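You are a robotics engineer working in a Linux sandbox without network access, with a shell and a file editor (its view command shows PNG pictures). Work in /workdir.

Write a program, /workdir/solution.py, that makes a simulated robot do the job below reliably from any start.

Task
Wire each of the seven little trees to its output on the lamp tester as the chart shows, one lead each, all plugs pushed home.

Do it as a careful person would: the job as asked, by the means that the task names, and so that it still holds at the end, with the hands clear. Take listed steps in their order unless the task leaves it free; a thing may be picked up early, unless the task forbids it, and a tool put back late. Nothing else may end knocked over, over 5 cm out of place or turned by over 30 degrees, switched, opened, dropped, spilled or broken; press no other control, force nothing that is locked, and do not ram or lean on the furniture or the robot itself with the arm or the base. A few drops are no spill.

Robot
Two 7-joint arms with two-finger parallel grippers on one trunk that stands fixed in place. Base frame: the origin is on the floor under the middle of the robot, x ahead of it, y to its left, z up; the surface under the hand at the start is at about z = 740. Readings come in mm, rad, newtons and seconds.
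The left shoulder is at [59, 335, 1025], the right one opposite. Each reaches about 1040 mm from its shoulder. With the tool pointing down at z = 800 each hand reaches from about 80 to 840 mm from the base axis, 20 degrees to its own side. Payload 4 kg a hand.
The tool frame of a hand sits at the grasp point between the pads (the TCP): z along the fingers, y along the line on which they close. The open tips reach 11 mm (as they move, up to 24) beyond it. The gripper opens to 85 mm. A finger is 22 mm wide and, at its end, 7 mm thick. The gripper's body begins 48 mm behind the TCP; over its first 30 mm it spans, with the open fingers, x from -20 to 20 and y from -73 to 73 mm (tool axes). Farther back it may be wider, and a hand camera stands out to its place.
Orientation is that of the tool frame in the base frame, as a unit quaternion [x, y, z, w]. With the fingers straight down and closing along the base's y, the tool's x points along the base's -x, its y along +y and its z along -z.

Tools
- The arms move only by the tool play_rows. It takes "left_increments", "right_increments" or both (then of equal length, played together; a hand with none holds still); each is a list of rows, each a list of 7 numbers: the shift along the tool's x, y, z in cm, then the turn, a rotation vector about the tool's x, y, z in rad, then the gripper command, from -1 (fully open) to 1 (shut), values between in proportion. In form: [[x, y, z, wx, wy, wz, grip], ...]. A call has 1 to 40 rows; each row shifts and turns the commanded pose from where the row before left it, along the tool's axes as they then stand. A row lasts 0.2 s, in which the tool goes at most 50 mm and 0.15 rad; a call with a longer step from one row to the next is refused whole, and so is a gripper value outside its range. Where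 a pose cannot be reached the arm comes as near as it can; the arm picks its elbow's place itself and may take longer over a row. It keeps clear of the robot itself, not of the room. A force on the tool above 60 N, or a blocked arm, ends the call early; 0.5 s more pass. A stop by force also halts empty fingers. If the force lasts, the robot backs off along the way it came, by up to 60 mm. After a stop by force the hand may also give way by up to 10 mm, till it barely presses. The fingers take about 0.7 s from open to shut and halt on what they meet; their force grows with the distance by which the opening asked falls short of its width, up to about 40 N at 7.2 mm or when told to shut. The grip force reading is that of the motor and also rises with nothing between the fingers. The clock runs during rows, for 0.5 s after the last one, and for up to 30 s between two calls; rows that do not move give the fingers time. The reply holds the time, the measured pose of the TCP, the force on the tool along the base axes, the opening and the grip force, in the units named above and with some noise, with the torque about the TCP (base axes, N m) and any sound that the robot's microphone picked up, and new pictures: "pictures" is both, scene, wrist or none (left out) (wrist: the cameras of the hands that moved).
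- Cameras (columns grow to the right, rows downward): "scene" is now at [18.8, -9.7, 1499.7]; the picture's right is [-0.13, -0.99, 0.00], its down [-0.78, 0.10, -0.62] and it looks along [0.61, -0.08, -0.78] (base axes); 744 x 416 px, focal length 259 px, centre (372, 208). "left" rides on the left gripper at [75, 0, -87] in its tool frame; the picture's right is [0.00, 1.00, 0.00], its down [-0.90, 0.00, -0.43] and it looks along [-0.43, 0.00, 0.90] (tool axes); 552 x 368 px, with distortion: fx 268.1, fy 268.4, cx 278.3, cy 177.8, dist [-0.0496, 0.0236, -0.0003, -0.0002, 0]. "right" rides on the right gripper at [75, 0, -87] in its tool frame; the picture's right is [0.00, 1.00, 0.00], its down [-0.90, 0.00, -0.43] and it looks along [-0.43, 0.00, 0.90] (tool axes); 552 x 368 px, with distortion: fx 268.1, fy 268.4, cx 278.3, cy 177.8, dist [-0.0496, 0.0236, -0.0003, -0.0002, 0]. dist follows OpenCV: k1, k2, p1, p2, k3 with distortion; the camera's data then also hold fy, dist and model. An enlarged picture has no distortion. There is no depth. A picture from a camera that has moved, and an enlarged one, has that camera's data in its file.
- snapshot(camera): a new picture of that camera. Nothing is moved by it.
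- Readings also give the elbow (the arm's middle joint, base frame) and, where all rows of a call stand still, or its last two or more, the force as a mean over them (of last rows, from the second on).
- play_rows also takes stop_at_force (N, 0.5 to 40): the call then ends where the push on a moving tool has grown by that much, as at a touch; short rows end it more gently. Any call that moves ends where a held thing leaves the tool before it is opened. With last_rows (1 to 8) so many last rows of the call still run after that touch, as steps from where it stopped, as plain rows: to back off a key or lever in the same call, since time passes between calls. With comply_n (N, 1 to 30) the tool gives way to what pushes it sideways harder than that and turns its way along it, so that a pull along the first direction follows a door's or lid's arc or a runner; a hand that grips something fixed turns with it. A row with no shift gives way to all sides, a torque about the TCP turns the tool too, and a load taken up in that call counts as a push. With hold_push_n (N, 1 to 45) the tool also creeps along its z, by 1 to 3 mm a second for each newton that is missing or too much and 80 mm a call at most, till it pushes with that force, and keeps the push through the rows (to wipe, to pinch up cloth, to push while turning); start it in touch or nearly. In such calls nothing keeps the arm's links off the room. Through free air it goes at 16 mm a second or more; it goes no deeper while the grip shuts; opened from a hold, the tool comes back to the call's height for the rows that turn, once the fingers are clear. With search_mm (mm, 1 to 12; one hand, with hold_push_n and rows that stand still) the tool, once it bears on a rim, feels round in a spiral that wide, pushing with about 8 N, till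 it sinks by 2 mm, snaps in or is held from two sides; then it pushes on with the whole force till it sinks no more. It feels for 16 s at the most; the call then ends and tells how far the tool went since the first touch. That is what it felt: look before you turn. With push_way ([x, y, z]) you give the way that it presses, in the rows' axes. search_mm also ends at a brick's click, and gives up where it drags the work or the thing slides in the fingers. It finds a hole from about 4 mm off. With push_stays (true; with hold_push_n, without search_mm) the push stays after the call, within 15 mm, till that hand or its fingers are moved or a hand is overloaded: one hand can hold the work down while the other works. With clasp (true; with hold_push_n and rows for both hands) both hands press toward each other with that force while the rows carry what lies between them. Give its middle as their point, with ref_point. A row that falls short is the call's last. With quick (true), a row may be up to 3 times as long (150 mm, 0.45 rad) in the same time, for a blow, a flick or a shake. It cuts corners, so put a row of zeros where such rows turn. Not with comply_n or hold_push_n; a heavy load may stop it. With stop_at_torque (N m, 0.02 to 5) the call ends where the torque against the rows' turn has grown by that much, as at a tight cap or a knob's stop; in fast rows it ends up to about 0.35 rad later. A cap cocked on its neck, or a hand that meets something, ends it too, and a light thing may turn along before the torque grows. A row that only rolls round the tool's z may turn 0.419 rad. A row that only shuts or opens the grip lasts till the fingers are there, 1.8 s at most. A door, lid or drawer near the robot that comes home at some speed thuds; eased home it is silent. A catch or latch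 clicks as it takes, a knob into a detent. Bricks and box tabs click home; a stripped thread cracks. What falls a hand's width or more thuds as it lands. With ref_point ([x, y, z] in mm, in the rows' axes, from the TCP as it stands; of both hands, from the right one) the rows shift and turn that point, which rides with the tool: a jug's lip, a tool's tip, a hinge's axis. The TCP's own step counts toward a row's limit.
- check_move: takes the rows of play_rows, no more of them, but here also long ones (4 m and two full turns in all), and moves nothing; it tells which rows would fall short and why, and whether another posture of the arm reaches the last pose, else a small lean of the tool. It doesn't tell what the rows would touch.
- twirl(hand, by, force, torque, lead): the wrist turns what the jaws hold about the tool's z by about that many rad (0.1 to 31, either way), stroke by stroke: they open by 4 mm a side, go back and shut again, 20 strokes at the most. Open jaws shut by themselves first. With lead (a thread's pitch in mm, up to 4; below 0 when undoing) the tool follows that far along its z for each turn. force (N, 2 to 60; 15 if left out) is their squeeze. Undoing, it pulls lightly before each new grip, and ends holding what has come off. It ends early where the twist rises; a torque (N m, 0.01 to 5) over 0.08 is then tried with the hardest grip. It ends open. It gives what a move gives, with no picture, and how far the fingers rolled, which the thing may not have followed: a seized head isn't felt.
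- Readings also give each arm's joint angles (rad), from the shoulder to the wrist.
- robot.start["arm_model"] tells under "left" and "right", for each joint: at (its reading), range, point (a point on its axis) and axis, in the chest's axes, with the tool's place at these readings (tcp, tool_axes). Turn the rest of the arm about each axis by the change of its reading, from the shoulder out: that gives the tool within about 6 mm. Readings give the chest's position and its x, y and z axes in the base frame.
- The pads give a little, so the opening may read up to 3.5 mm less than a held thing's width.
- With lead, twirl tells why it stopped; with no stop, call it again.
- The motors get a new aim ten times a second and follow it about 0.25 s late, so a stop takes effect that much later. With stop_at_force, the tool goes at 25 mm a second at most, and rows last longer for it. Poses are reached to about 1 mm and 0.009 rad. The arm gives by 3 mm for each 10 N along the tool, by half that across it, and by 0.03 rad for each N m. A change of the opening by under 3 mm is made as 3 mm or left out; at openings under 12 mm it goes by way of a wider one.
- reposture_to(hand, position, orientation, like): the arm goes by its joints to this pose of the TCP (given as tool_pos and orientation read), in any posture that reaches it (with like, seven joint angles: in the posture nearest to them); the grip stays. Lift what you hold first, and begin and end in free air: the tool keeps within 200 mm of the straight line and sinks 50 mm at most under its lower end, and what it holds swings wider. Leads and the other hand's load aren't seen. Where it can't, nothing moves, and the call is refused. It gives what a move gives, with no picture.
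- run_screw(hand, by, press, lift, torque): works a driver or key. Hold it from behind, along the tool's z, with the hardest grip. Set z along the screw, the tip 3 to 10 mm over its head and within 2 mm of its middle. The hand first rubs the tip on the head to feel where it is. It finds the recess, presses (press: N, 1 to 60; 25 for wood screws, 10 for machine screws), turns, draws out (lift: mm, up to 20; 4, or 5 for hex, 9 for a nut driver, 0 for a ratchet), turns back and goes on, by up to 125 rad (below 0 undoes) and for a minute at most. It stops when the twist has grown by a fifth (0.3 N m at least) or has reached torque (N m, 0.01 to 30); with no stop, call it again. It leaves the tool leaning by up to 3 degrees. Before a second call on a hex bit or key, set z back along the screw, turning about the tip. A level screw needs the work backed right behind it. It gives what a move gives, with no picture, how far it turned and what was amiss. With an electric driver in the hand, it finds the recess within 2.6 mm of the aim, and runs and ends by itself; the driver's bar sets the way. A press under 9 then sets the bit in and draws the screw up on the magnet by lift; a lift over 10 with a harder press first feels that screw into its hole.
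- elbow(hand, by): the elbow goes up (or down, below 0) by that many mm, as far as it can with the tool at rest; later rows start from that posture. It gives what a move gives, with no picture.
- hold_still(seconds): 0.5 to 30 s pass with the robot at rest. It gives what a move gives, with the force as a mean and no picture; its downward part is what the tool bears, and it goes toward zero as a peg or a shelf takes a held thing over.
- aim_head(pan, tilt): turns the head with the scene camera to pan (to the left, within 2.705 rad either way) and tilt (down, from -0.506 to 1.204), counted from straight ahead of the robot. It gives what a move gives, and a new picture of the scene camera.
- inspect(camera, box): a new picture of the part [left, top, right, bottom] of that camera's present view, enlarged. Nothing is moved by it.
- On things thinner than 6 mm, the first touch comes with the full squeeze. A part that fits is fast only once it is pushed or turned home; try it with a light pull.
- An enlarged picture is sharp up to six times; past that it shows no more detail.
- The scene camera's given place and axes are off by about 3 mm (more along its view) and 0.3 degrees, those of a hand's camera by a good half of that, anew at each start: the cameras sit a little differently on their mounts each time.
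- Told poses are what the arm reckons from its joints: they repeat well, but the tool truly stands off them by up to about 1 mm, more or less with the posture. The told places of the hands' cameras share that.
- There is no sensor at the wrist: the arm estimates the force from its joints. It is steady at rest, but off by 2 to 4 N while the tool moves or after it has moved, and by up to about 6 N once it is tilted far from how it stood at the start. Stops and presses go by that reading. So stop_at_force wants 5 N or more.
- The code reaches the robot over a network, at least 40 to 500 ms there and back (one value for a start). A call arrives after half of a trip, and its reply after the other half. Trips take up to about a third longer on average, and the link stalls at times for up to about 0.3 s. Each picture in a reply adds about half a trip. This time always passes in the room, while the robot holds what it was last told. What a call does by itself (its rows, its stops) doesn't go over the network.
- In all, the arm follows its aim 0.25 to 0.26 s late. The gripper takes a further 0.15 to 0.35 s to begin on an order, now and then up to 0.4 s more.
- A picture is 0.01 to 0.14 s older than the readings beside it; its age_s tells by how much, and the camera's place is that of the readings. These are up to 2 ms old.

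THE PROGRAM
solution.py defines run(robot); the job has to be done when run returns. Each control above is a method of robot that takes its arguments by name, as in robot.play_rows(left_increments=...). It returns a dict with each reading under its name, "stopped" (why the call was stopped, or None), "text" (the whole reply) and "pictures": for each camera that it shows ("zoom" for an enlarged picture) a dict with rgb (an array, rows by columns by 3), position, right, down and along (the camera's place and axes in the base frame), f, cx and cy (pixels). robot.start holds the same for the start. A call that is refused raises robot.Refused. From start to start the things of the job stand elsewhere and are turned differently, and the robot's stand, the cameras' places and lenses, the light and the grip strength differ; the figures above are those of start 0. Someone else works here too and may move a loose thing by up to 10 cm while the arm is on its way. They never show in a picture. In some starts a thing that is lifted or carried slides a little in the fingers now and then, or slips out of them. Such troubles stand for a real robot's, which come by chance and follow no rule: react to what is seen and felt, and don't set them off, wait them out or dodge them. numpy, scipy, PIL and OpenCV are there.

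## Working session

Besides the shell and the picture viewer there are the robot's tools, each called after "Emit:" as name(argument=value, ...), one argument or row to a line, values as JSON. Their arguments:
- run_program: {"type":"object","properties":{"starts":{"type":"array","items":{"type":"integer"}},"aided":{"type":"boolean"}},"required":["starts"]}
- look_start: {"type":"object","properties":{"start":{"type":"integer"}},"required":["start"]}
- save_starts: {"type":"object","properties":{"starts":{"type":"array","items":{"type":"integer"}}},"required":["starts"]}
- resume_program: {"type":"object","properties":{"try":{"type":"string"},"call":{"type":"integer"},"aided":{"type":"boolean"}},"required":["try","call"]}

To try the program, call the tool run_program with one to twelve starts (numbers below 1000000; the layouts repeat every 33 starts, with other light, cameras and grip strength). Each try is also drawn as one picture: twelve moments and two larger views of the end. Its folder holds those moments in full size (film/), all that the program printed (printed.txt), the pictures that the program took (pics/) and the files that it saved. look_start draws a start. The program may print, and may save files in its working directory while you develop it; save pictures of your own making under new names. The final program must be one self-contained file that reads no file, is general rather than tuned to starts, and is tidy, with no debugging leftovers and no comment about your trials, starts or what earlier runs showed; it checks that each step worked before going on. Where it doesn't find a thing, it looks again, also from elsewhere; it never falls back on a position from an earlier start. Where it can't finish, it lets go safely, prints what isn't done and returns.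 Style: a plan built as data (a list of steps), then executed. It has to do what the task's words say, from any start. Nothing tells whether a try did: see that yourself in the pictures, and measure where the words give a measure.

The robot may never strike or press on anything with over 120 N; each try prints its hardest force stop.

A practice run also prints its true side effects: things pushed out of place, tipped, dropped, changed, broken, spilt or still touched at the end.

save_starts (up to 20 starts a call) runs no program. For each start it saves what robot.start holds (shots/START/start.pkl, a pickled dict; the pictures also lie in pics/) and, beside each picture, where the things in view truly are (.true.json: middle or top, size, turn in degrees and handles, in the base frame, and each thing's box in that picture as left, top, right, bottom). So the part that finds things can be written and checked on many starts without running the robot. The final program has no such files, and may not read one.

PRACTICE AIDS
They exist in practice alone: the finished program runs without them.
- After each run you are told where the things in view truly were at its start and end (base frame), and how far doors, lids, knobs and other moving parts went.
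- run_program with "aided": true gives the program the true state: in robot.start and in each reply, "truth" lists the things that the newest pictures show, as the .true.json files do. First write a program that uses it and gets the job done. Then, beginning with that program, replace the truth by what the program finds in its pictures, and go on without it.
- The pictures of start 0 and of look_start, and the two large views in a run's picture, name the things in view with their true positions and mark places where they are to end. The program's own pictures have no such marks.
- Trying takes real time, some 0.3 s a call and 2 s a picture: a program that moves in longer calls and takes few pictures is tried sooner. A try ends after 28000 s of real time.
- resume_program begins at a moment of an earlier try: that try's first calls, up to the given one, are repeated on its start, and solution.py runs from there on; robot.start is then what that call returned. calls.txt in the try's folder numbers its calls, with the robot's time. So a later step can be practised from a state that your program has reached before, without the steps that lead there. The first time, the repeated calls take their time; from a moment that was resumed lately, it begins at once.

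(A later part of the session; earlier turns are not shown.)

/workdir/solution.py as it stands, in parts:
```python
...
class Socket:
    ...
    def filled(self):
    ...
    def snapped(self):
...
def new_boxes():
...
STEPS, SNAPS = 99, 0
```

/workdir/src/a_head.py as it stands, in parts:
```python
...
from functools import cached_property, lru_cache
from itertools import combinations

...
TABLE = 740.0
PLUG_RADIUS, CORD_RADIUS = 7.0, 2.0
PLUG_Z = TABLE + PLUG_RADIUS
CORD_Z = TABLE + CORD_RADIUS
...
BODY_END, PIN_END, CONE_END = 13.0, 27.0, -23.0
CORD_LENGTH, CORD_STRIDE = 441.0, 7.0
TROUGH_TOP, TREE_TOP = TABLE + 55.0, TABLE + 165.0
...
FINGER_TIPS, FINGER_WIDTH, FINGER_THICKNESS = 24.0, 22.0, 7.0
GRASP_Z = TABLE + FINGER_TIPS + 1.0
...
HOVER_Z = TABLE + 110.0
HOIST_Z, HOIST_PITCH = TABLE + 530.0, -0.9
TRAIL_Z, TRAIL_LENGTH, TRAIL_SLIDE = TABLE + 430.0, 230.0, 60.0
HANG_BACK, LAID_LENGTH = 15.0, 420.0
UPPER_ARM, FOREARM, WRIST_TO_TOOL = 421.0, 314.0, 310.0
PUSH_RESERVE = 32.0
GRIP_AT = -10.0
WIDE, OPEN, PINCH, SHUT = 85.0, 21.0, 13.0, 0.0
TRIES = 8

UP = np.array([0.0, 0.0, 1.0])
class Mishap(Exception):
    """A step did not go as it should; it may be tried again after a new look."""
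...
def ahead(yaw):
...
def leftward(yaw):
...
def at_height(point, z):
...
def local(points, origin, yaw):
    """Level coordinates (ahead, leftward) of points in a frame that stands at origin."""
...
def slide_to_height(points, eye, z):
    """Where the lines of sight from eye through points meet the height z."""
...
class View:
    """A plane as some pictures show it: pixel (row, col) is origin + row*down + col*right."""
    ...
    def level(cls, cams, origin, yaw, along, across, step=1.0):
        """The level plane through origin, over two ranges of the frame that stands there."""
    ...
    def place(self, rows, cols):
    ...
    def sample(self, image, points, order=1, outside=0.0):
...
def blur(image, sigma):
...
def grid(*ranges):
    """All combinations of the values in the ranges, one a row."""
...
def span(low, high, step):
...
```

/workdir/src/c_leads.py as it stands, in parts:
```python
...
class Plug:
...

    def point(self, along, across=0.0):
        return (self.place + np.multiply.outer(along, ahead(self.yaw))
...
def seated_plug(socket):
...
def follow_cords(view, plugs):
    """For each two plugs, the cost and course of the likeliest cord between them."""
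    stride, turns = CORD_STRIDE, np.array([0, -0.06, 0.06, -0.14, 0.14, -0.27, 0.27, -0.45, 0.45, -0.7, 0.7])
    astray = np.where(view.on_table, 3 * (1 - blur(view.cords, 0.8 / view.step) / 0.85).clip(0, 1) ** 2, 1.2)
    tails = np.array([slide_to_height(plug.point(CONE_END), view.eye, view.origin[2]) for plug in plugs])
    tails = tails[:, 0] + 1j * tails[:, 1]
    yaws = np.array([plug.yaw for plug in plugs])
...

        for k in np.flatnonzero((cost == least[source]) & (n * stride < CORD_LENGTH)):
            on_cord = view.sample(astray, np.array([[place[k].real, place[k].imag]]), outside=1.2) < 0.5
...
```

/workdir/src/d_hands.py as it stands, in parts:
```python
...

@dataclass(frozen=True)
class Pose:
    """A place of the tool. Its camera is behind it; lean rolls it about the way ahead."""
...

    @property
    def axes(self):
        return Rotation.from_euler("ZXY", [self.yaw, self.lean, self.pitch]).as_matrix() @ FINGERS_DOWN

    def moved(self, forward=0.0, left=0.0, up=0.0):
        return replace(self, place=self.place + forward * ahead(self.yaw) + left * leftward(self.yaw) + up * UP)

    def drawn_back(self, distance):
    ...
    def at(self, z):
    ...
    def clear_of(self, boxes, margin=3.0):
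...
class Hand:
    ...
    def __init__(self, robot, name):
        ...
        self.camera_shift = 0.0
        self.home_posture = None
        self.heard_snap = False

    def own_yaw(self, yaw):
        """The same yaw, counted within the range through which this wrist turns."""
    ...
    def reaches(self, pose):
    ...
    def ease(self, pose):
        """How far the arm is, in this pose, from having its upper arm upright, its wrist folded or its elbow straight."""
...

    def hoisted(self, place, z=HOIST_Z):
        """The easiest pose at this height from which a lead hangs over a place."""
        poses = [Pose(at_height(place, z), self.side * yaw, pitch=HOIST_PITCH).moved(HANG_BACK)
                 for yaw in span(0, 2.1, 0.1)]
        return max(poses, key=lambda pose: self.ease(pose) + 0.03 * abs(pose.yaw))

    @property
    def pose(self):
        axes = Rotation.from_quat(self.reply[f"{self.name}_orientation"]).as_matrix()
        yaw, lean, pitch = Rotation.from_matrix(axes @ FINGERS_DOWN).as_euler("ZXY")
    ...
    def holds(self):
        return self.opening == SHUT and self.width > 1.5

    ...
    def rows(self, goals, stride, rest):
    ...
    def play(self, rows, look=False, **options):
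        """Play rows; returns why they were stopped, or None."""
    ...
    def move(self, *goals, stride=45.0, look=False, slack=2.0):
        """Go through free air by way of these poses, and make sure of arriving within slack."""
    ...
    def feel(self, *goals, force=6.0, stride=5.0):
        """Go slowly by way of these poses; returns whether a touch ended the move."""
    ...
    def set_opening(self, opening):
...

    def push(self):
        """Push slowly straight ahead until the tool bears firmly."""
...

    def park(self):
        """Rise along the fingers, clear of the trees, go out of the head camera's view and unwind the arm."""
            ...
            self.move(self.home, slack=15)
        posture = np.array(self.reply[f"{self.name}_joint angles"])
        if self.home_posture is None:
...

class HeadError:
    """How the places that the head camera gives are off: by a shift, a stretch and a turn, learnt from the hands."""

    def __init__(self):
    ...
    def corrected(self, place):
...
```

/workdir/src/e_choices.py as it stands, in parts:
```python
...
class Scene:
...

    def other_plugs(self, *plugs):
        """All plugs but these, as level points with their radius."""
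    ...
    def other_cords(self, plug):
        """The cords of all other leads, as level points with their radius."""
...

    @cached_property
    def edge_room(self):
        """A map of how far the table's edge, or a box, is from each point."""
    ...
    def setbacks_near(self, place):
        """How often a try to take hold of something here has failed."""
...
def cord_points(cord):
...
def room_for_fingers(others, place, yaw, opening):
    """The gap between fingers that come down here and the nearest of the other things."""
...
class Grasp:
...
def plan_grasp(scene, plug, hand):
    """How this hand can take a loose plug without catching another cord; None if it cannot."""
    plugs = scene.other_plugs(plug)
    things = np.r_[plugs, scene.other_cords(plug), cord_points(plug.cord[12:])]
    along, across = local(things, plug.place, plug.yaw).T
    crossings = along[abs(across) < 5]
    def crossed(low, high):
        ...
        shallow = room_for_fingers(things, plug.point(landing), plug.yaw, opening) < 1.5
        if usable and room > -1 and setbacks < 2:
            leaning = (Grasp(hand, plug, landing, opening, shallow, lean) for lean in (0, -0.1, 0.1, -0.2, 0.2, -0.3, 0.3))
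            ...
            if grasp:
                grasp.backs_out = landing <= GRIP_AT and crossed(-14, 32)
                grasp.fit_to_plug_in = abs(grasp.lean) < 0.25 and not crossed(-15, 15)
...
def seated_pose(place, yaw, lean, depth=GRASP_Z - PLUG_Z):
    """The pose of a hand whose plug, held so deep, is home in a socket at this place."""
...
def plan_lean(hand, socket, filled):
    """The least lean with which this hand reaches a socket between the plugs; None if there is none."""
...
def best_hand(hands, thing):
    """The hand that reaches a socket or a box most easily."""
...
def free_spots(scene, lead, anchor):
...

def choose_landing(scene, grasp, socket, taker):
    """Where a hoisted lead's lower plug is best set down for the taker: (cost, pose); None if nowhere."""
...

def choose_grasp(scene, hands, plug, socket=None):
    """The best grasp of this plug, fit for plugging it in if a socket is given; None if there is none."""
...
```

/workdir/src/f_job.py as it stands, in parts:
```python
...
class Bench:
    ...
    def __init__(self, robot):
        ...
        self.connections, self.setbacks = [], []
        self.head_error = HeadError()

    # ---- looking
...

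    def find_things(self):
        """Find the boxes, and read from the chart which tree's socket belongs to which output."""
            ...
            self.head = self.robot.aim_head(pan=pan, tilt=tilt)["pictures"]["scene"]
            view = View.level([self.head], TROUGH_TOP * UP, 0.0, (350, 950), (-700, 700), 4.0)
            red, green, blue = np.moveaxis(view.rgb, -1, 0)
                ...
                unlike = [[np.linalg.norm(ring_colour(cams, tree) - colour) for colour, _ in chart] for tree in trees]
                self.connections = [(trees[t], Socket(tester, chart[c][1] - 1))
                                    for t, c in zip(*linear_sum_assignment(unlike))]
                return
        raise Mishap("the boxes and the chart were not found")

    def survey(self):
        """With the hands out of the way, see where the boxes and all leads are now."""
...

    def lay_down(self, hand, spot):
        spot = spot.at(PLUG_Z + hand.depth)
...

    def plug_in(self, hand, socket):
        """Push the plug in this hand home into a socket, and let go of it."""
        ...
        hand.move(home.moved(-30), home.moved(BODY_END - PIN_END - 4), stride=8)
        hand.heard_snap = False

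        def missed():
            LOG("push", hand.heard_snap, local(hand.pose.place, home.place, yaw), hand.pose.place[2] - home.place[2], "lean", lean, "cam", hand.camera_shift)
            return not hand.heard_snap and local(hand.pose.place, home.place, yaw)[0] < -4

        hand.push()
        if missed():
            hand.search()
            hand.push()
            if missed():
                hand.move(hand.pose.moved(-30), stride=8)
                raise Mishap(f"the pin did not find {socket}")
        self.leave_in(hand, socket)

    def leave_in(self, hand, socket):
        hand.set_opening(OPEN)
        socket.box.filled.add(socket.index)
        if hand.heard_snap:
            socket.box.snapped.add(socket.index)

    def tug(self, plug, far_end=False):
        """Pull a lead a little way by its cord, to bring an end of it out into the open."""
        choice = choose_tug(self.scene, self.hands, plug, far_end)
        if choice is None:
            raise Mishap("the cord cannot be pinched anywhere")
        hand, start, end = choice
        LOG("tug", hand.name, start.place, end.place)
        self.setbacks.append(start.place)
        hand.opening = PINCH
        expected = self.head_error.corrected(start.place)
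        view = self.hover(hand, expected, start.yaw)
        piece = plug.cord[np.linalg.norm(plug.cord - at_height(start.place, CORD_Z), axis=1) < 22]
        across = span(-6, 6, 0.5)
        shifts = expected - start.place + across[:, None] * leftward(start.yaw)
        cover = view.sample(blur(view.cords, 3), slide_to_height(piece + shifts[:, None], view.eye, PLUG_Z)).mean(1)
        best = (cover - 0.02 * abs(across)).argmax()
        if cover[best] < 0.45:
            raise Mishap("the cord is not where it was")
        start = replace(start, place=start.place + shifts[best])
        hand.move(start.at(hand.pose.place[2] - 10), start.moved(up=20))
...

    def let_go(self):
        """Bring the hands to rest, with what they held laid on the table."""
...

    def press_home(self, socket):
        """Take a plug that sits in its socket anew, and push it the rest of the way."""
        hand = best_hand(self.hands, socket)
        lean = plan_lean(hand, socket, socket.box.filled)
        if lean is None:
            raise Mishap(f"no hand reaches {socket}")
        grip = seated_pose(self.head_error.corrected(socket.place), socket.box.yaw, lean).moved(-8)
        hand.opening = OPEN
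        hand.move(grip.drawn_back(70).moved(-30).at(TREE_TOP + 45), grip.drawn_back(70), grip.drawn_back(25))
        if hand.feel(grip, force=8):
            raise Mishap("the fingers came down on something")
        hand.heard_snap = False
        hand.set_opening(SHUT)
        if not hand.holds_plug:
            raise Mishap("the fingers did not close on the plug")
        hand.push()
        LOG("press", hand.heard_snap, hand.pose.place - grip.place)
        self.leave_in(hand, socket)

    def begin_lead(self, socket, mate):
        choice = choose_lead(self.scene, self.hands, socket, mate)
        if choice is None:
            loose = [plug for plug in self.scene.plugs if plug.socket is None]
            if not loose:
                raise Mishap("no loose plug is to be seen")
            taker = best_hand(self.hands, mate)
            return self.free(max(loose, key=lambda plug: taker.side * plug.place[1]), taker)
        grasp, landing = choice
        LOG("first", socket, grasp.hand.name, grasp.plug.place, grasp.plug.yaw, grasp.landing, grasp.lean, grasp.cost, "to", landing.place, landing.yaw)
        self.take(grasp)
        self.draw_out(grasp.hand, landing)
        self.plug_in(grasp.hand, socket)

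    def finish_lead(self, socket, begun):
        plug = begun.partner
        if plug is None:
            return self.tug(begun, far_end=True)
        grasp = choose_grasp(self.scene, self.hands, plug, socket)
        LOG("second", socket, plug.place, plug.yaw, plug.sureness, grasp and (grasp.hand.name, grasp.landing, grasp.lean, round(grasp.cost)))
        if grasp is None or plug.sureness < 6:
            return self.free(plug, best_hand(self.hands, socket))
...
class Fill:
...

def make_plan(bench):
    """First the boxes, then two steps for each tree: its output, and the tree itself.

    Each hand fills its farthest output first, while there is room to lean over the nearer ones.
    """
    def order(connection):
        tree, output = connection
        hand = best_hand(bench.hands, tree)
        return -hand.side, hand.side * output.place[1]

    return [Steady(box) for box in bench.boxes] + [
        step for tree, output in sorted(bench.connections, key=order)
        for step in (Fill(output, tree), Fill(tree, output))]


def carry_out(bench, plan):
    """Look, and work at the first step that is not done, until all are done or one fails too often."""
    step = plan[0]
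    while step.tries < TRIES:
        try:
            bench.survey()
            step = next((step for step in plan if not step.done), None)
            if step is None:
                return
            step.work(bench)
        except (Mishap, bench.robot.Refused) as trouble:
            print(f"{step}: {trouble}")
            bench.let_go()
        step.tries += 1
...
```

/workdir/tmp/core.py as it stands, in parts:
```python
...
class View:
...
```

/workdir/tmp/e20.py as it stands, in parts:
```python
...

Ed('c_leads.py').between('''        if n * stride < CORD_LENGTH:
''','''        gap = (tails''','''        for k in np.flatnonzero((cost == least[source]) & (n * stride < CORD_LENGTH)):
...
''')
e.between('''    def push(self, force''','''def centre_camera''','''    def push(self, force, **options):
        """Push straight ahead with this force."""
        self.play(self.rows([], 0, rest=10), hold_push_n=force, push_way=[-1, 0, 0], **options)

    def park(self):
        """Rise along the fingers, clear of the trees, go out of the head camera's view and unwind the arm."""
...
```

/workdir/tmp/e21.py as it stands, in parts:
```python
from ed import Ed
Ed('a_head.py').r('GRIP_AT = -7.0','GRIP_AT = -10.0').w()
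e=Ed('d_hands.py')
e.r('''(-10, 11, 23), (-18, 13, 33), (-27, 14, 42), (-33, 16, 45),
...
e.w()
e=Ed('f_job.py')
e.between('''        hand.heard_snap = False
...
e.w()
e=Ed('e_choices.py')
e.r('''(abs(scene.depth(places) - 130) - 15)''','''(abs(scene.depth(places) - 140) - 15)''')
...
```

```bash
cd /workdir; tail -32 runs/020_start1/solution.py; cat runs/020_start1/printed.txt | cut -c1-220; grep -h "push" runs/016*/log.txt | grep -v "True" | cut -c1-120
```

```text
def run(robot):
    bench = Bench(robot)
    try:
        bench.find_things()
    except (Mishap, robot.Refused) as trouble:
        print(f"Nothing is wired: {trouble}")
        return
    plan = make_plan(bench)
    carry_out(bench, plan)
    bench.let_go()
    undone = [step for step in plan if not step.done]
    for step in undone:
        print(f"Not done: {step}")
    if not undone:
        print("All seven trees are wired.")
np.set_printoptions(precision=1, suppress=True, linewidth=170)
def LOG(*a): pass
def SNAP(*a): pass
def T(h,n,near=None):
    r=h.robot.snapshot(camera=h.name); p=h.pose.place
    t=sorted([t for t in r.get("truth",[]) if t["name"]=="lead plug"],key=lambda t:np.linalg.norm(t["centre"]-p))[:1]
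    print(n,p,np.round(h.reply[h.name+"_force"]),h.width,h.reply[h.name+"_grip_force"],[(t["centre"],t.get("tilt")) for t in t],"SNAP"*h.heard_snap,"%.1fs"%h.reply["t"])
def run(robot):
    h=Hand(robot,"left"); h.opening=OPEN; T(h,"start")
    p=Pose(np.array([604.,-27,788]),0)
    h.move(p,stride=8); T(h,"back")
    h.set_opening(9); T(h,"narrow")
    h.play(h.rows([],0,rest=10),hold_push_n=20,push_way=[-1,0,0]); T(h,"push20")
    h.play(h.rows([],0,rest=10),hold_push_n=32,push_way=[-1,0,0]); T(h,"push32")
    h.play(h.rows([],0,rest=10),hold_push_n=44,push_way=[-1,0,0]); T(h,"push44")
    h.feel(h.pose.moved(12),force=5,stride=1.5); T(h,"feel")
    h.set_opening(OPEN); T(h,"open")
start [632.1 -27.2 784.8] [-2. -0.  0.] 21.1 0.0 [([633.0, -28.0, 769.0], 92)]  216.0s
back [604.4 -27.5 787.2] [-0. -0.  0.] 21.1 0.0 [([633.0, -28.0, 769.0], 92)]  218.1s
narrow [604.3 -27.4 787.1] [-0.  0.  0.] 8.8 0.1 [([633.0, -28.0, 769.0], 92)]  219.8s
push20 [606.9 -28.2 787.4] [-20.   5.   6.] 8.8 0.2 [([633.0, -28.0, 769.0], 92)]  222.7s
push32 [606.9 -28.8 787.2] [-31.   8.  10.] 9.2 1.6 [([633.0, -28.0, 769.0], 93)]  225.6s
push44 [611.7 -28.3 787.9] [-40.   2.  10.] 9.2 2.0 [([637.0, -28.0, 769.0], 92)] SNAP 228.5s
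feel [611.7 -28.1 788.4] [-4.  2.  3.] 8.8 1.1 [([637.0, -28.0, 770.0], 91)] SNAP 231.7s
open [611.5 -28.2 788.3] [-0. -0.  1.] 20.7 0.1 [([637.0, -28.0, 770.0], 91)] SNAP 233.9s
#116 334s push False [ 1.24 -0.52] 0.8 lean -0.15 cam 0.75
#132 372s push False [-0.31 -0.16] 1.2 lean -0.0 cam 0.62
#199 570s push False [0.96 0.01] 1.5 lean 0.0 cam -0.62
#236 626s push False [1.38 6.35] 5.0 lean 0.0 cam 1.88
#141 417s push False [-2.38  0.23] 1.5 lean -0.0 cam 1.5
#71 214s push False [-4.57  2.46] -0.1 lean -0.0 cam -0.5
```

```bash
cd /workdir; grep -h "!!" runs/*/log.txt | grep -v "Not done\|All seven" | sed -E 's/.*: //' | sort | uniq -c | sort -rn | head -20; grep -l "slipped\|not where" runs/*/log.txt; grep -h "leaves\|left the tool\|slid\|thud" runs/*/moves.txt | cut -c1-220 | head; cat tmp/mock.py | head -40; cat tmp/t13.py
```

```text
     43 the cord cannot be pinched anywhere
     36 the left hand fell short of its aim
     24 the cord is not where it was
      9 the right hand fell short of its aim
      8 the pin did not find socket 5 of the tester
      5 the fingers came down on something
      4 the plug is not where it was
      2 the plug has slid in the fingers
      2 the pin did not find socket 2 of the long trough
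      2 the lead is caught or has slipped
      2 the fingers could not slide to the plug
      1 the fingers did not close on the plug alone
      1 socket 7 of the tester is not where it was
runs/010_start0/log.txt
runs/011_start0/log.txt
runs/011_start1/log.txt
runs/011_start13/log.txt
runs/012_start0/log.txt
runs/013_start4/log.txt
runs/013_start7/log.txt
runs/019_start7/log.txt
105 232.5 l 20 [534.2, -59.4, 840.9] [-1.0, -0.7, -0.6] 2.0 stopped in row 2 (left hand): the held thing left the tool; the commanded pose is now the measured one
167 467.3 l 2 [575.8, 395.8, 1043.7] [0.5, 1.5, 1.9] 21.3  heard: thud
from off import *
import random
class Robot:
    class Refused(Exception): pass
    def __init__(s,i):
        s.start=pickle.load(open(f'/workdir/shots/{i}/start.pkl','rb')); s.r=dict(s.start); s.sv=pickle.load(open(f'/workdir/runs/008_start{i}/survey.pkl','rb')); s.k=0; s.n=0
    def aim_head(s,**k): return {'pictures':{'scene':s.sv['scene']}}
    def hold_still(s,**k): return s.r
    def reposture_to(s,**k): return s.r
    def inspect(s,camera,box):
        key='chart' if box[1]<90 and 150<box[0] and box[2]<600 else 'z0' if box[0]+box[2]<744 else 'z1'
        return {'pictures':{'zoom':s.sv[key]}}
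    def play_rows(s,**k):
        h='left' if 'left_increments' in k else 'right'; rows=k[h+'_increments']; r=dict(s.r); s.n+=len(rows)+3
        assert 1<=len(rows)<=40; json.dumps(k)
        p=np.array(r[h+'_tool_pos']); R=Rotation.from_quat(r[h+'_orientation']).as_matrix()
        for row in rows:
            assert np.linalg.norm(row[:3])<=5 and np.linalg.norm(row[3:6])<=.15 and -1<=row[6]<=1,row
            p=p+R@np.array(row[:3])*10; R=R@Rotation.from_rotvec(row[3:6]).as_matrix()
        w=(1-row[6])*42.5
        r.update({h+'_tool_pos':p.tolist(),h+'_orientation':Rotation.from_matrix(R).as_quat().tolist(),h+'_grip_width':w if w>1 else random.choice([13.7,13.7,13.7,4]),'stopped':'touch' if k.get('stop_at_force')==14 else None,'text':'heard: snap' if random.random()<.7 else ''})
        r['pictures']={h:dict(s.sv['z0'] if p[1]>0 else s.sv['z1'])}; s.r=r
        return r
core.centre_camera=lambda h:None
core.find_socket=lambda h,s,g:g
core.LOG=lambda *a:None
for i in map(int,sys.argv[1:]):
    random.seed(i); r=Robot(i); core.run(r); print('sim s',r.n*.2)
from off import *
core.LOG=lambda *a:None
for f in ('013_start0/sv008','013_start1/sv008','013_start2/sv008','013_start3/sv008','013_start4/sv008','013_start7/sv008','013_start18/sv008'):
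    b=bench_of(f+'.pkl'); s=b.survey(); print(f,b.boxes[0].place)
    for st in make_plan(b)[3::2]:
        t=time.time(); c=choose_lead(s,b.hands,st.socket,st.mate)
        if not c: print('  ',st.socket.index+1,None); continue
        g,l=c; h=g.hand; td=l.moved(TRAIL_SLIDE)
        way=[g.pose(GRIP_AT).drawn_back(53)]+[next(t for t in [h.hoisted(p) for p in np.linspace(g.plug.place,td.place,9)] if h.ease(t)>0),h.hoisted(td.place),h.hoisted(td.moved(-TRAIL_LENGTH).place,TRAIL_Z),seated_pose(st.socket.place,0,plan_lean(h,st.socket,set())).moved(-42,up=30)]
        way=[replace(w,yaw=h.own_yaw(w.yaw)) for w in way]
        print('  ',st.socket.index+1,h.name[0],g.plug.place[:2].round(),'d%3.0f y%4.0f yaw %.2f'%(s.depth(l.place),l.place[1],l.yaw),'yaws',np.round([w.yaw for w in way],1),'ease',np.round([min(h.ease(p) for p in a.steps_to(c,20)) for a,c in zip(way,way[1:])],2),'%.1fs'%(time.time()-t))
```

```bash
cd /workdir; for s in l r; do cat runs/019*/moves.txt runs/016*/moves.txt | grep " $s [0-9]* \[39[3-7].*4[78][0-9]\.[0-9], 9[89]" | sed -E 's/.*\] [0-9.]+ (\[.*\]).*/\1/' | sort | uniq -c | sort -rn | awk 'NR<=4 || NR%14==0'; echo; done; grep -h repost runs/*/log.txt | head
```

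```text
     12 [-1.0, 0.3, -0.8, 1.8, 0.2, 1.1, 1.8]
     11 [-1.0, 0.3, -0.7, 1.8, 0.2, 1.1, 1.8]
      9 [-0.8, 0.2, -0.4, 1.8, 0.1, 1.1, 1.9]
      8 [-1.1, 0.3, -0.9, 1.8, 0.3, 1.2, 1.7]
      4 [-1.2, 0.3, -1.0, 1.8, 0.3, 1.2, 1.7]
      1 [-0.9, 0.3, -0.7, 1.8, 0.2, 1.1, 1.8]

     15 [-0.7, 0.2, -0.3, 1.8, 0.1, 1.1, 1.9]
     13 [-1.0, 0.3, -0.7, 1.8, 0.2, 1.1, 1.8]
     12 [-0.8, 0.2, -0.5, 1.8, 0.1, 1.1, 1.9]
     10 [-1.0, 0.3, -0.8, 1.8, 0.2, 1.1, 1.8]
      2 [-1.2, 0.3, -1.0, 1.8, 0.3, 1.2, 1.7]

repost   [380. 470. 990.] [-0.4   0.16  0.02  1.88 -0.01  1.1   2.  ] elbow [ 119.  361. 1440.] 32.8 
repost   [379. 470. 990.] [-0.41  0.16  0.    1.87  0.    1.11  1.99] elbow [ 121.  363. 1440.] 56.4 
repost   [ 379. -469.  991.] [-0.64  0.17 -0.26  1.87  0.05  1.11  1.93] elbow [ 113. -376. 1440.] 84.9 
#153 417s reposture left [-1.15  0.34 -0.94  1.8   0.29  1.16  1.69]
```

```bash
cd /workdir/tmp; rm -rf src_v3; cp -r ../src src_v3; cat > e30.py <<'E'
from ed import Ed
Ed('a_head.py').r('''HOIST_Z, HOIST_PITCH = TABLE + 530.0, -0.9
TRAIL_Z, TRAIL_LENGTH, TRAIL_SLIDE = TABLE + 430.0, 230.0, 60.0
HANG_BACK, LAID_LENGTH = 15.0, 420.0
''','''HOIST_Z, TRAIL_Z = TABLE + 530.0, TABLE + 410.0
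TRAIL_LENGTH, TRAIL_SLIDE, LAID_LENGTH = 230.0, 60.0, 410.0
''').r('''PUSH_RESERVE = 32.0
GRIP_AT = -10.0
WIDE, OPEN, PINCH, SHUT = 85.0, 21.0, 13.0, 0.0
''','''HOME_POSTURE = [-0.9, 0.25, -0.6, 1.8, 0.2, 1.1, 1.8]
PUSH_RESERVE = 32.0
GRIP_AT, BEHIND_PLUG = -10.0, -42.0
WIDE, OPEN, PINCH, FORK, SHUT = 85.0, 21.0, 13.0, 9.0, 0.0
''').w()

Ed('c_leads.py').r('(n * stride < CORD_LENGTH)):','(n * stride < LONE_CORD)):').r('''    """For each two plugs, the cost and course of the likeliest cord between them."""
''','''    """For each two plugs, the cost and course of the likeliest cord between them.

    The course from a plug to None is the first part of its cord, wherever that may end.
    """
''').r('''    def point(self, along, across=0.0):''','''    @property
    def begun(self):
        """Whether an end of this plug's lead is in a socket."""
        return bool(self.socket or self.partner and self.partner.socket)

    def point(self, along, across=0.0):''').w()
Ed('a_head.py').r('CORD_LENGTH, CORD_STRIDE = 441.0, 7.0','CORD_LENGTH, CORD_STRIDE, LONE_CORD = 441.0, 7.0, 260.0').w()

Ed('d_hands.py').r('''        self.home_posture = None
''','').between('''    def hoisted(''','''    @property
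    def pose''','''    def hoisted(self, place, z=HOIST_Z):
        """The easiest pose at this height from which a lead hangs over a place.

        The hand faces the boxes already, since turning it later would twist the cord and throw the lower plug about.
        """
        poses = [Pose(at_height(place, z), 0.0, pitch=pitch).moved(75 + 65 * pitch) for pitch in span(-0.7, 0, 0.05)]
        return max(poses, key=self.ease)

''').r('self.width > 1.5','self.width > 0.8').between('''    def push(self):''','''    def park(''','''    def push(self, force, **options):
        """Push straight ahead with this force."""
        self.play(self.rows([], 0, rest=10), hold_push_n=force, push_way=[-1, 0, 0], **options)

''').between('''        posture = np.array(self.reply''','''

class HeadError''','''        if abs(np.subtract(self.reply[f"{self.name}_joint angles"], HOME_POSTURE)).max() > 0.9:
            LOG("reposture", self.name, self.reply[f"{self.name}_joint angles"])
            self.reply = self.robot.reposture_to(
                hand=self.name, position=self.home.place.tolist(), like=HOME_POSTURE,
                orientation=Rotation.from_matrix(self.home.axes).as_quat().tolist())
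''').w()

e=Ed('e_choices.py')
e.r('''    def other_plugs(self, *plugs):''','''    @property
    def unused(self):
        return [plug for plug in self.plugs if not plug.begun]

    def other_plugs(self, *plugs):''')
e.r('''    @cached_property
    def edge_room''','''    def other_leads(self, plug):
        return np.r_[self.other_plugs(plug), self.other_cords(plug)]

    @cached_property
    def edge_room''')
e.r('''    """How this hand can take a loose plug without catching another cord; None if it cannot."""''',
'''    """How this hand can take a loose plug without catching another cord; None if it cannot.

    A begun lead was laid down last, so the cords that cross it run under it.
    """''')
e.r('things = np.r_[plugs, scene.other_cords(plug), cord_points(plug.cord[12:])]','things = np.r_[scene.other_leads(plug), cord_points(plug.cord[12:])]')
e.r('if usable and room > -1 and setbacks < 2:','if (usable or plug.begun) and room > -1 and setbacks < 2:')
e.r('grasp.backs_out = landing <= GRIP_AT and crossed(-14, 32)','grasp.backs_out = landing <= GRIP_AT and crossed(-14, 32) and not plug.begun')
e.between('def choose_landing(','def choose_grasp(','''def choose_landing(scene, grasp, socket):
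    """Where a hoisted lead's lower plug is best set down, to be taken later: (cost, pose); None if nowhere."""
    hand, anchor = grasp.hand, socket.place - 75 * ahead(socket.box.yaw)
    places, yaws, costs = free_spots(scene, (grasp.plug, grasp.plug.partner), anchor)
    slack = LAID_LENGTH - np.linalg.norm(places - anchor, axis=1)
    costs += 1.2 * slack + 3 * (abs(scene.depth(places) - 135) - 15).clip(0)
    for k in np.argsort(costs):
        pose = Pose(at_height(places[k], GRASP_Z), yaws[k])
        if slack[k] > 0 and can_take_at(scene, hand, pose) and hand.ease(hand.hoisted(pose.moved(TRAIL_SLIDE).place)) > 0:
            return costs[k], pose
    return None


def loop_between(*sockets):
    """About where the cord of a lead between two sockets will lie: on half an ellipse."""
    first, second = (seated_plug(socket).point(CONE_END) for socket in sockets)
    half = (first - second) / 2
    depth = np.sqrt(max(0.0, 2 * ((CORD_LENGTH + 15) / np.pi) ** 2 - half @ half))
    turns = np.linspace(0, np.pi, 50)[:, None]
    return second + half + np.cos(turns) * half - np.sin(turns) * [depth, 0, 0]


def choose_lead(scene, hands, connections):
    """The best unused lead for the first of these pairs of sockets; None if none can be taken.

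    Returns the grasp of one plug and the landing of the other. Each finished lead covers a part
    of the table, so the choice leaves for every later pair a lead with a plug in the open.
    A lead whose far end is not in sight, and may lie on a box, goes first.
    """
    leads = []
    for plug in scene.unused:
        if not any(plug in lead for lead in leads):
            leads.append([plug, plug.partner] if plug.partner else [plug])
    grasps = {(plug, hand): plan_grasp(scene, plug, hand) for plug in scene.unused for hand in hands}

    def trouble(plug, turn):
        grasp = grasps[plug, best_hand(hands, connections[turn][1])]
        loops = np.concatenate([loop_between(*pair) for pair in connections[:turn]])
        gap = np.linalg.norm(plug.point(span(-25, 15, 10))[:, None, :2] - loops[:, :2], axis=2).min()
        covered = 150 * np.exp(-(gap / 25) ** 2)
        return (min(grasp.cost + covered, 150) if grasp else 150) + 400 * (plug.partner is None)

    later = np.array([[min(trouble(plug, turn) for plug in lead) for lead in leads]
                      for turn in range(1, len(connections))]).reshape(len(connections) - 1, len(leads))
    socket, mate = connections[0]
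    options = []
    for hand in hands:
        lean = plan_lean(hand, socket, socket.box.filled)
        if lean is None:
            continue
        detour = 250 * (hand is not best_hand(hands, mate)) + 100 * (plan_lean(hand, mate, mate.box.filled) is None)
        for k, lead in enumerate(leads):
            rest = np.delete(later, k, axis=1)
            for grasp in (grasps[plug, hand] for plug in lead):
                landing = grasp and grasp.fit_to_plug_in and choose_landing(scene, grasp, socket)
                if landing:
                    cost = grasp.cost + landing[0] + 200 * abs(lean) + detour + rest[linear_sum_assignment(rest)].sum()
                    options.append((cost + 0.1 * scene.depth(grasp.plug.place), grasp, landing[1]))
    return min(options, key=lambda option: option[0])[1:] if options else None


''')
e.between('def choose_grasp(',None,'''def choose_grasp(scene, hands, plug, socket):
    """The best grasp of this plug that is fit for plugging it into the socket; None if there is none."""
    options = []
    for hand in hands:
        grasp, lean = plan_grasp(scene, plug, hand), plan_lean(hand, socket, socket.box.filled)
        if grasp and grasp.fit_to_plug_in and lean is not None:
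            options.append((grasp.cost + 60 * abs(lean) + 20 * abs(hand.own_yaw(plug.yaw)), grasp))
    return min(options, key=lambda option: option[0])[1] if options else None


def choose_spot(scene, grasp):
    """A free spot on the table, away from where a grasped plug lay.

    An unused lead may lie under others, so its plug is not taken back over them.
    """
    plug = grasp.plug
    anchor = plug.cord[-1] if plug.begun else plug.cord[len(plug.cord) // 3]
    places, yaws, costs = free_spots(scene, (plug,), anchor)
    travel = np.linalg.norm(places - plug.place, axis=1)
    costs += 0.3 * travel + 1000 * (travel < 50)
    if plug.begun:
        slack = LAID_LENGTH - np.linalg.norm(places - anchor, axis=1)
        costs += 0.5 * slack + 1000 * (slack < 0)
    else:
        costs += 3 * (-local(places, plug.place, plug.yaw)[:, 0]).clip(0)
    for k in np.argsort(costs):
        pose = Pose(at_height(places[k], GRASP_Z), yaws[k])
        if can_take_at(scene, grasp.hand, pose):
            return pose
    raise Mishap("there is no free spot on the table")


@dataclass
class Pull:
    """A hand pinches a plug's cord at the first of these poses, and takes it through the others."""
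    cost: float
    plug: Plug
    way: list
    hand: Hand = None


def pinches(scene, plug, first, last):
    """Where the fingers have room on a part of a plug's cord: (cost, length of cord up to there, pose along it)."""
    others, cord = scene.other_leads(plug), plug.cord
    for k in range(int(first / CORD_STRIDE), min(int(last / CORD_STRIDE), len(cord) - 2)):
        way = cord[k + 2] - cord[k - 2]
        pose = Pose(at_height(cord[k], GRASP_Z), np.arctan2(way[1], way[0]))
        room = room_for_fingers(others, pose.place, pose.yaw, PINCH)
        if room > -1:
            yield 4 * max(0.0, 5 - room) + 40 * scene.setbacks_near(pose.place), k * CORD_STRIDE, pose


def best_pull(scene, hands, pulls):
    """The cheapest of these pulls that a hand can make, with its fingers either way round."""
    options = [Pull(pull.cost + abs(hand.own_yaw(pull.way[0].yaw + turn)), pull.plug,
                    [replace(pose, yaw=pose.yaw + turn) for pose in pull.way], hand)
               for pull in pulls for hand in hands for turn in (0, np.pi)]
    for pull in sorted(options, key=lambda option: option.cost):
        hand, poses = pull.hand, [pull.way[0].at(HOVER_Z), *pull.way]
        if (np.ptp([hand.own_yaw(pose.yaw) for pose in poses]) < 3.6
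                and all(hand.reaches(pose) and pose.clear_of(scene.boxes, 1) for pose in poses)):
            return pull
    raise Mishap("no cord can be pinched")


def tugs(scene, plug):
    """The pulls that draw a plug back along its cord, from under the other leads into the open."""
    others = cKDTree(np.r_[scene.other_leads(plug), np.zeros((1, 3))][:, :2])
    course = np.r_[plug.point(span(BODY_END + 2, CONE_END + 3, -CORD_STRIDE)), plug.cord][:, :2]
    room = ndimage.minimum_filter1d(others.query(course)[0], 6, origin=-3)
    for cost, length, start in pinches(scene, plug, 28, 280):
        for k, swerve in grid(range(6, min(22, len(course)), 3), [0, -0.5, 0.5]):
            end = replace(start, place=start.place + k * CORD_STRIDE * ahead(start.yaw + swerve))
            if 60 < scene.depth(end.place) < 245:
                yield Pull(cost + length / 8 + k / 2 + 24 * abs(swerve) + 3 * max(0.0, 25 - room[int(k)]),
                           plug, [start, end.moved(up=4)])


def swings(scene, begun, side):
    """The pulls that lift the loose end of a begun lead, wherever it is, and lay it down on this side."""
    front = Pose(begun.point(CONE_END), begun.yaw).moved(-100)
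    for cost, length, start in pinches(scene, begun, 150, 330):
        top = front.moved(up=min(0.7 * length, 170) + FINGER_TIPS)
        aside = side * np.sqrt((0.9 * length) ** 2 - 100 ** 2)
        way = [start, replace(top, yaw=begun.yaw + np.pi),
               *(replace(pose, yaw=side * np.pi / 2)
                 for pose in (top.moved(left=0.3 * aside, up=-15), front.moved(left=aside).at(GRASP_Z + 4)))]
        yield Pull(cost - length / 7, begun, way)
''').w()

e=Ed('f_job.py')
e.between('    def find_things(','            view = View.level([self.head]','''    def turn_head(self):
        """Look at the table from the next of some angles."""
        pan, tilt = next(self.head_angles)
        self.head = self.robot.aim_head(pan=pan, tilt=tilt)["pictures"]["scene"]

    def find_things(self):
        """Find the boxes, and read from the chart which output belongs to which tree's socket."""
        for hand in self.hands:
            hand.opening = OPEN
            hand.park()
        for _ in HEAD_ANGLES:
            self.turn_head()
''')
e.r('''        self.head_error = HeadError()
''','''        self.head_angles, self.head_error = cycle(HEAD_ANGLES), HeadError()
''')
e.r('''[(trees[t], Socket(tester, chart[c][1] - 1))''','''[(Socket(tester, chart[c][1] - 1), trees[t])''')
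e.r('''                return
        raise Mishap("the boxes and the chart were not found")
''','''                self.connections.sort(key=self.turn_of)
                return
        raise Mishap("the boxes and the chart were not found")

    def turn_of(self, connection):
        """Each hand fills its farthest output first, while there is room to lean over the nearer ones."""
        output, tree = connection
        side = best_hand(self.hands, tree).side
        return -side, side * output.place[1]
''')
e.between('''        hand.heard_snap = False

        def missed''','''    def let_go(''','''        hand.heard_snap = False
        hand.push(30, search_mm=5)
        LOG("push", hand.heard_snap, local(hand.pose.place, home.place, yaw), hand.pose.place[2] - home.place[2], "lean", lean, "cam", hand.camera_shift)
        if not hand.heard_snap and local(hand.pose.place, home.place, yaw)[0] < -7:
            hand.move(hand.pose.moved(-30), stride=8)
            raise Mishap(f"the pin did not find {socket}")
        socket.box.filled.add(socket.index)
        hand.set_opening(OPEN)
        hand.move(seated_pose(place, yaw, lean).moved(BEHIND_PLUG - GRIP_AT), stride=10)
        self.press(hand, socket)

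    def press(self, hand, socket):
        """With the fingers as a fork round the cord, press on the back of a plug till it is home."""
        start = hand.pose
        hand.set_opening(FORK)
        touched = hand.feel(start.moved(36), stride=2.5)
        if touched:
            hand.push(25 if hand.heard_snap else 45)
            LOG("press", hand.heard_snap, local(hand.pose.place, start.place, start.yaw), hand.reply[hand.name + "_force"])
            if not hand.heard_snap:
                hand.feel(hand.pose.moved(6), force=10, stride=1)
                LOG("press2", hand.heard_snap, local(hand.pose.place, start.place, start.yaw), hand.reply[hand.name + "_force"])
            hand.play(hand.rows([hand.pose.moved(-12)], 6, rest=0))
        hand.set_opening(OPEN)
        if not (touched and hand.heard_snap):
            raise Mishap("the plug has not snapped home")
        socket.box.snapped.add(socket.index)

    def pull(self, pulls):
        """Make the best of these pulls at a cord."""
        pull = best_pull(self.scene, self.hands, pulls)
        hand, start, cord = pull.hand, pull.way[0], pull.plug.cord
        LOG("pull", hand.name, *[(p.place.round().tolist(), round(p.yaw, 1)) for p in pull.way])
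        self.setbacks.append(start.place)
        hand.opening = PINCH
        expected = self.head_error.corrected(start.place)
        view = self.hover(hand, expected, start.yaw)
        piece = cord[np.linalg.norm(cord - at_height(start.place, CORD_Z), axis=1) < 22]
        across = span(-6, 6, 0.5)
        shifts = expected - start.place + across[:, None] * leftward(start.yaw)
        cover = view.sample(blur(view.cords, 3), slide_to_height(piece + shifts[:, None], view.eye, PLUG_Z)).mean(1)
        best = (cover - 0.02 * abs(across)).argmax()
        if cover[best] < 0.35:
            raise Mishap("the cord is not where it was")
        start = replace(start, place=start.place + shifts[best])
        hand.move(start.at(hand.pose.place[2] - 10), start.moved(up=20))
        hand.feel(start.moved(up=-3))
        hand.move(hand.pose.moved(up=0.7))
        hand.set_opening(SHUT)
        LOG("pinch", hand.width, hand.pose.place, cover[best])
        if not hand.holds or hand.width > 2 * CORD_RADIUS + 0.5:
            raise Mishap("the fingers did not close on one cord")
        if hand.feel(start.moved(up=4), *pull.way[1:], force=8, stride=8):
            raise Mishap("the cord is caught or has slipped")
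        hand.set_opening(PINCH)

''')
e.between('''    def press_home(''','''@dataclass
class Steady''','''    def press_home(self, socket):
        """Come down behind a plug that sits in its socket, and press it the rest of the way."""
        hand = best_hand(self.hands, socket)
        lean = plan_lean(hand, socket, socket.box.filled)
        if lean is None:
            raise Mishap(f"no hand reaches {socket}")
        behind = seated_pose(self.head_error.corrected(socket.place), socket.box.yaw, lean).moved(BEHIND_PLUG - GRIP_AT)
        hand.opening, hand.heard_snap = OPEN, False
        hand.move(behind.drawn_back(70).at(TREE_TOP + 45), behind.drawn_back(70), behind.drawn_back(25))
        if hand.feel(behind, force=8):
            raise Mishap("the fingers came down on something")
        self.press(hand, socket)

    def begin_lead(self, socket, mate):
        """Plug in the first end of an unused lead; if none can be taken, uncover one."""
        later = [pair for pair in self.connections if socket not in pair and not any(end.filled for end in pair)]
        choice = choose_lead(self.scene, self.hands, [(socket, mate)] + later)
        if choice is None:
            return self.uncover(best_hand(self.hands, mate))
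        grasp, landing = choice
        LOG("first", socket, grasp.hand.name, grasp.plug.place, grasp.plug.yaw, grasp.landing, grasp.lean, grasp.cost, "to", landing.place, landing.yaw)
        self.take(grasp)
        self.draw_out(grasp.hand, landing)
        self.plug_in(grasp.hand, socket)

    def uncover(self, hand):
        """Bring a plug of an unused lead out into the open, for this hand."""
        plugs = self.scene.unused
        if not plugs:
            self.turn_head()
            raise Mishap("no unused lead is to be seen")
        grasps = [grasp for grasp in (plan_grasp(self.scene, plug, hand) for plug in plugs) if grasp]
        if grasps:
            return self.shift(min(grasps, key=lambda grasp: grasp.cost))
        handy = [plug for plug in plugs if hand.side * np.sin(plug.yaw) > 0] or plugs
        self.pull(tug for plug in handy for tug in tugs(self.scene, plug))

    def finish_lead(self, socket, begun):
        """Plug in the loose end of a begun lead; if that can't be taken as it lies, lay it down anew."""
        hand, plug = best_hand(self.hands, socket), begun.partner
        grasp = plug and choose_grasp(self.scene, self.hands, plug, socket)
        if plug: LOG("second", socket, plug.place, plug.yaw, plug.sureness, grasp and (grasp.hand.name, grasp.landing, grasp.lean, round(grasp.cost)))
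        if grasp and plug.sureness > 6:
            self.take(grasp)
            return self.plug_in(grasp.hand, socket)
        grasp = plug and plug.sureness > 6 and plan_grasp(self.scene, plug, hand)
        if grasp:
            return self.shift(grasp)
        self.pull(swings(self.scene, begun, hand.side))

    def shift(self, grasp):
        """Take a plug and lay it down in the open."""
        hand, spot = grasp.hand, choose_spot(self.scene, grasp)
        LOG("shift", grasp.plug.place, hand.name, spot.place)
        self.take(grasp)
        spot = spot.at(PLUG_Z + hand.depth)
        self.carry(hand, spot.moved(up=22))
        hand.feel(spot)
        hand.set_opening(OPEN)


''')
e.between('    def lay_down(','    def plug_in(','')
e.between('def make_plan(','def run(','''def make_plan(bench):
    """First the boxes, then two steps for each tree: its output, and the tree itself."""
    return [Steady(box) for box in bench.boxes] + [
        step for output, tree in bench.connections for step in (Fill(output, tree), Fill(tree, output))]


def succeeds(bench, name, action):
    """Whether an action went through; after one that did not, the hands are brought to rest."""
    try:
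        action(bench)
    except (Mishap, bench.robot.Refused) as trouble:
        print(f"{name}: {trouble}")
        bench.let_go()
        return False
    return True


def carry_out(bench, plan):
    """Look, and work at the first step that is not done, until all are done or have failed too often."""
    while any(succeeds(bench, "look at the table", Bench.survey) or bench.turn_head() for _ in HEAD_ANGLES):
        step = next((step for step in plan if not step.done and step.tries < TRIES), None)
        if step is None:
            return
        step.tries += 1
        succeeds(bench, step, step.work)


''')
e.w()
Ed('a_head.py').r('from itertools import combinations','from itertools import combinations, cycle').r('''TRIES = 8
''','''
HEAD_ANGLES = [(0, 0.85), (0.15, 0.75), (-0.15, 0.95), (0.4, 0.85), (-0.4, 0.85)]
TRIES = 8
''').w()
E
python e30.py; cd ..; cat >> src/z_debug.py <<'E'

RESUME = None
_find = Bench.find_things
def _find2(self):
    if RESUME is None:
        return _find(self)
    import base64, zlib
    d = pickle.loads(zlib.decompress(base64.b64decode(RESUME)))
    self.middle, self.head, self.boxes = d["middle"], {**d["head"], "rgb": np.zeros((416, 744, 3))}, new_boxes()
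    for bx, v in zip(self.boxes, d["boxes"]): vars(bx).update(v); bx.looks = np.float32(bx.looks)
    self.connections = sorted((tuple(Socket(self.boxes[i], k) for i, k in sorted(w)) for w in d["wired"]), key=self.turn_of)
    vars(self.head_error).update(d["err"]); next(self.head_angles)
    for h, (_, cs) in zip(self.hands, d["hands"]): h.camera_shift, h.opening = cs, OPEN
Bench.find_things = _find2
E
cat > build.sh <<'E'
#!/bin/bash
# build.sh [steps] [snaps] [run/svNNN]  -> development build
cd /workdir; cat src/[a-z]_*.py > solution.py; echo "STEPS, SNAPS = ${1:-99}, ${2:-0}" >> solution.py
[ -n "$3" ] && python - "$3" >> solution.py <<'X'
import sys,pickle,zlib,base64,numpy as np
d=pickle.load(open('runs/'+sys.argv[1]+'.pkl','rb')); del d['cams']; d['head']={k:v for k,v in d['head'].items() if k!='rgb'}
for b in d['boxes']: b['looks']=b['looks'].round().astype(np.uint8)
print('RESUME = "%s"'%base64.b64encode(zlib.compress(pickle.dumps(d))).decode())
X
python -m pyflakes solution.py 2>/dev/null; python -c "import ast;ast.parse(open('solution.py').read())"
E
./build.sh; sed -i 's/b.connections=\[tuple(Socket(b.boxes\[i\],k) for i,k in w) for w in d\[.wired.\]\]/b.connections=sorted((tuple(Socket(b.boxes[i],k) for i,k in sorted(w)) for w in d["wired"]),key=b.turn_of)/' tmp/off.py; cd tmp; time python mock.py 0 2>&1 | tail -12
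```

```text
Not done: push a plug home into socket 2 of the long trough
Not done: push a plug home into socket 2 of the tester
Not done: push a plug home into socket 1 of the long trough
Not done: push a plug home into socket 1 of the tester
Not done: push a plug home into socket 3 of the long trough
Not done: push a plug home into socket 3 of the tester
Not done: push a plug home into socket 1 of the short trough
Not done: push a plug home into socket 5 of the tester
Not done: push a plug home into socket 3 of the short trough
Not done: push a plug home into socket 7 of the tester
Not done: push a plug home into socket 2 of the short trough
sim s 2700.6000000000004
real	1m34.388s
user	1m34.730s
sys	0m1.021s
```

```bash
cd /workdir/tmp; cat > t14.py <<'E'
from off import *
import glob
core.LOG=lambda *a:None
ims=[]
for f in ('019_start18/sv036','019_start7/sv037','019_start8/sv036','019_start12/sv043','019_start1/sv030','019_start5/sv037','019_start6/sv051','019_start9/sv037'):
    b=bench_of(f+'.pkl'); s=b.survey(); im=np.ascontiguousarray(s.view.rgb.clip(0,255).astype(np.uint8)); px=lambda p:tuple(int(v) for v in s.view.pixel(np.asarray(p)[:2])[::-1])
    out=[]
    for t in range(7):
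        t0=time.time(); c=choose_lead(s,b.hands,b.connections[t:])
        if not c: out.append('None'); break
        g,l=c; out.append('%s%d/%.1fs'%(g.hand.name[0],g.cost,time.time()-t0))
        cv2.putText(im,str(t+1),px(g.plug.place+[12,5,0]),0,.8,(255,0,0),2); cv2.putText(im,str(t+1),px(l.place+[-5,5,0]),0,.6,(0,0,255),1)
        loop=loop_between(*b.connections[t]); cv2.polylines(im,[np.int32([px(q) for q in loop])],False,(255,255,0),1)
        s.plugs=[p for p in s.plugs if p not in (g.plug,g.plug.partner)]
        n=np.r_[0,np.cumsum(np.linalg.norm(np.diff(loop,axis=0),axis=1))]; loop=np.stack([np.interp(span(0,n[-1],7),n,loop[:,i]) for i in range(3)],1)
        a,c=[seated_plug(k) for k in b.connections[t]]; a.partner,c.partner,a.cord,c.cord=c,a,loop,loop[::-1]; s.plugs+=[a,c]
        for k in b.connections[t]: k.box.filled.add(k.index)
    print(f,*out); ims.append(cv2.resize(im[60:,40:-40],None,fx=.6,fy=.6,interpolation=cv2.INTER_AREA))
save(np.vstack([np.hstack(ims[k:k+2]) for k in range(0,8,2)]))
E
python t14.py
```

```text
019_start18/sv036 l0/0.2s l0/0.1s l0/0.1s l0/0.1s r0/0.1s r0/0.0s None
019_start7/sv037 l0/0.3s l0/0.3s l20/0.2s l0/0.2s r0/0.1s r0/0.1s r0/0.0s
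019_start8/sv036 l30/0.3s l0/0.2s l10/0.2s l0/0.2s r0/0.1s r0/0.1s r0/0.0s
019_start12/sv043 l0/0.3s l0/0.2s l0/0.2s l30/0.2s r0/0.1s r0/0.1s r0/0.0s
019_start1/sv030 l0/0.3s l0/0.2s l40/0.2s l0/0.1s r0/0.1s r0/0.1s r0/0.0s
019_start5/sv037 l0/0.2s l0/0.1s l0/0.1s l0/0.1s r0/0.1s r0/0.0s r0/0.0s
019_start6/sv051 l40/0.2s l0/0.2s l0/0.1s l0/0.1s r0/0.1s r0/0.0s r0/0.0s
019_start9/sv037 l0/0.2s l0/0.1s l0/0.1s l0/0.1s r0/0.1s r0/0.0s None
```

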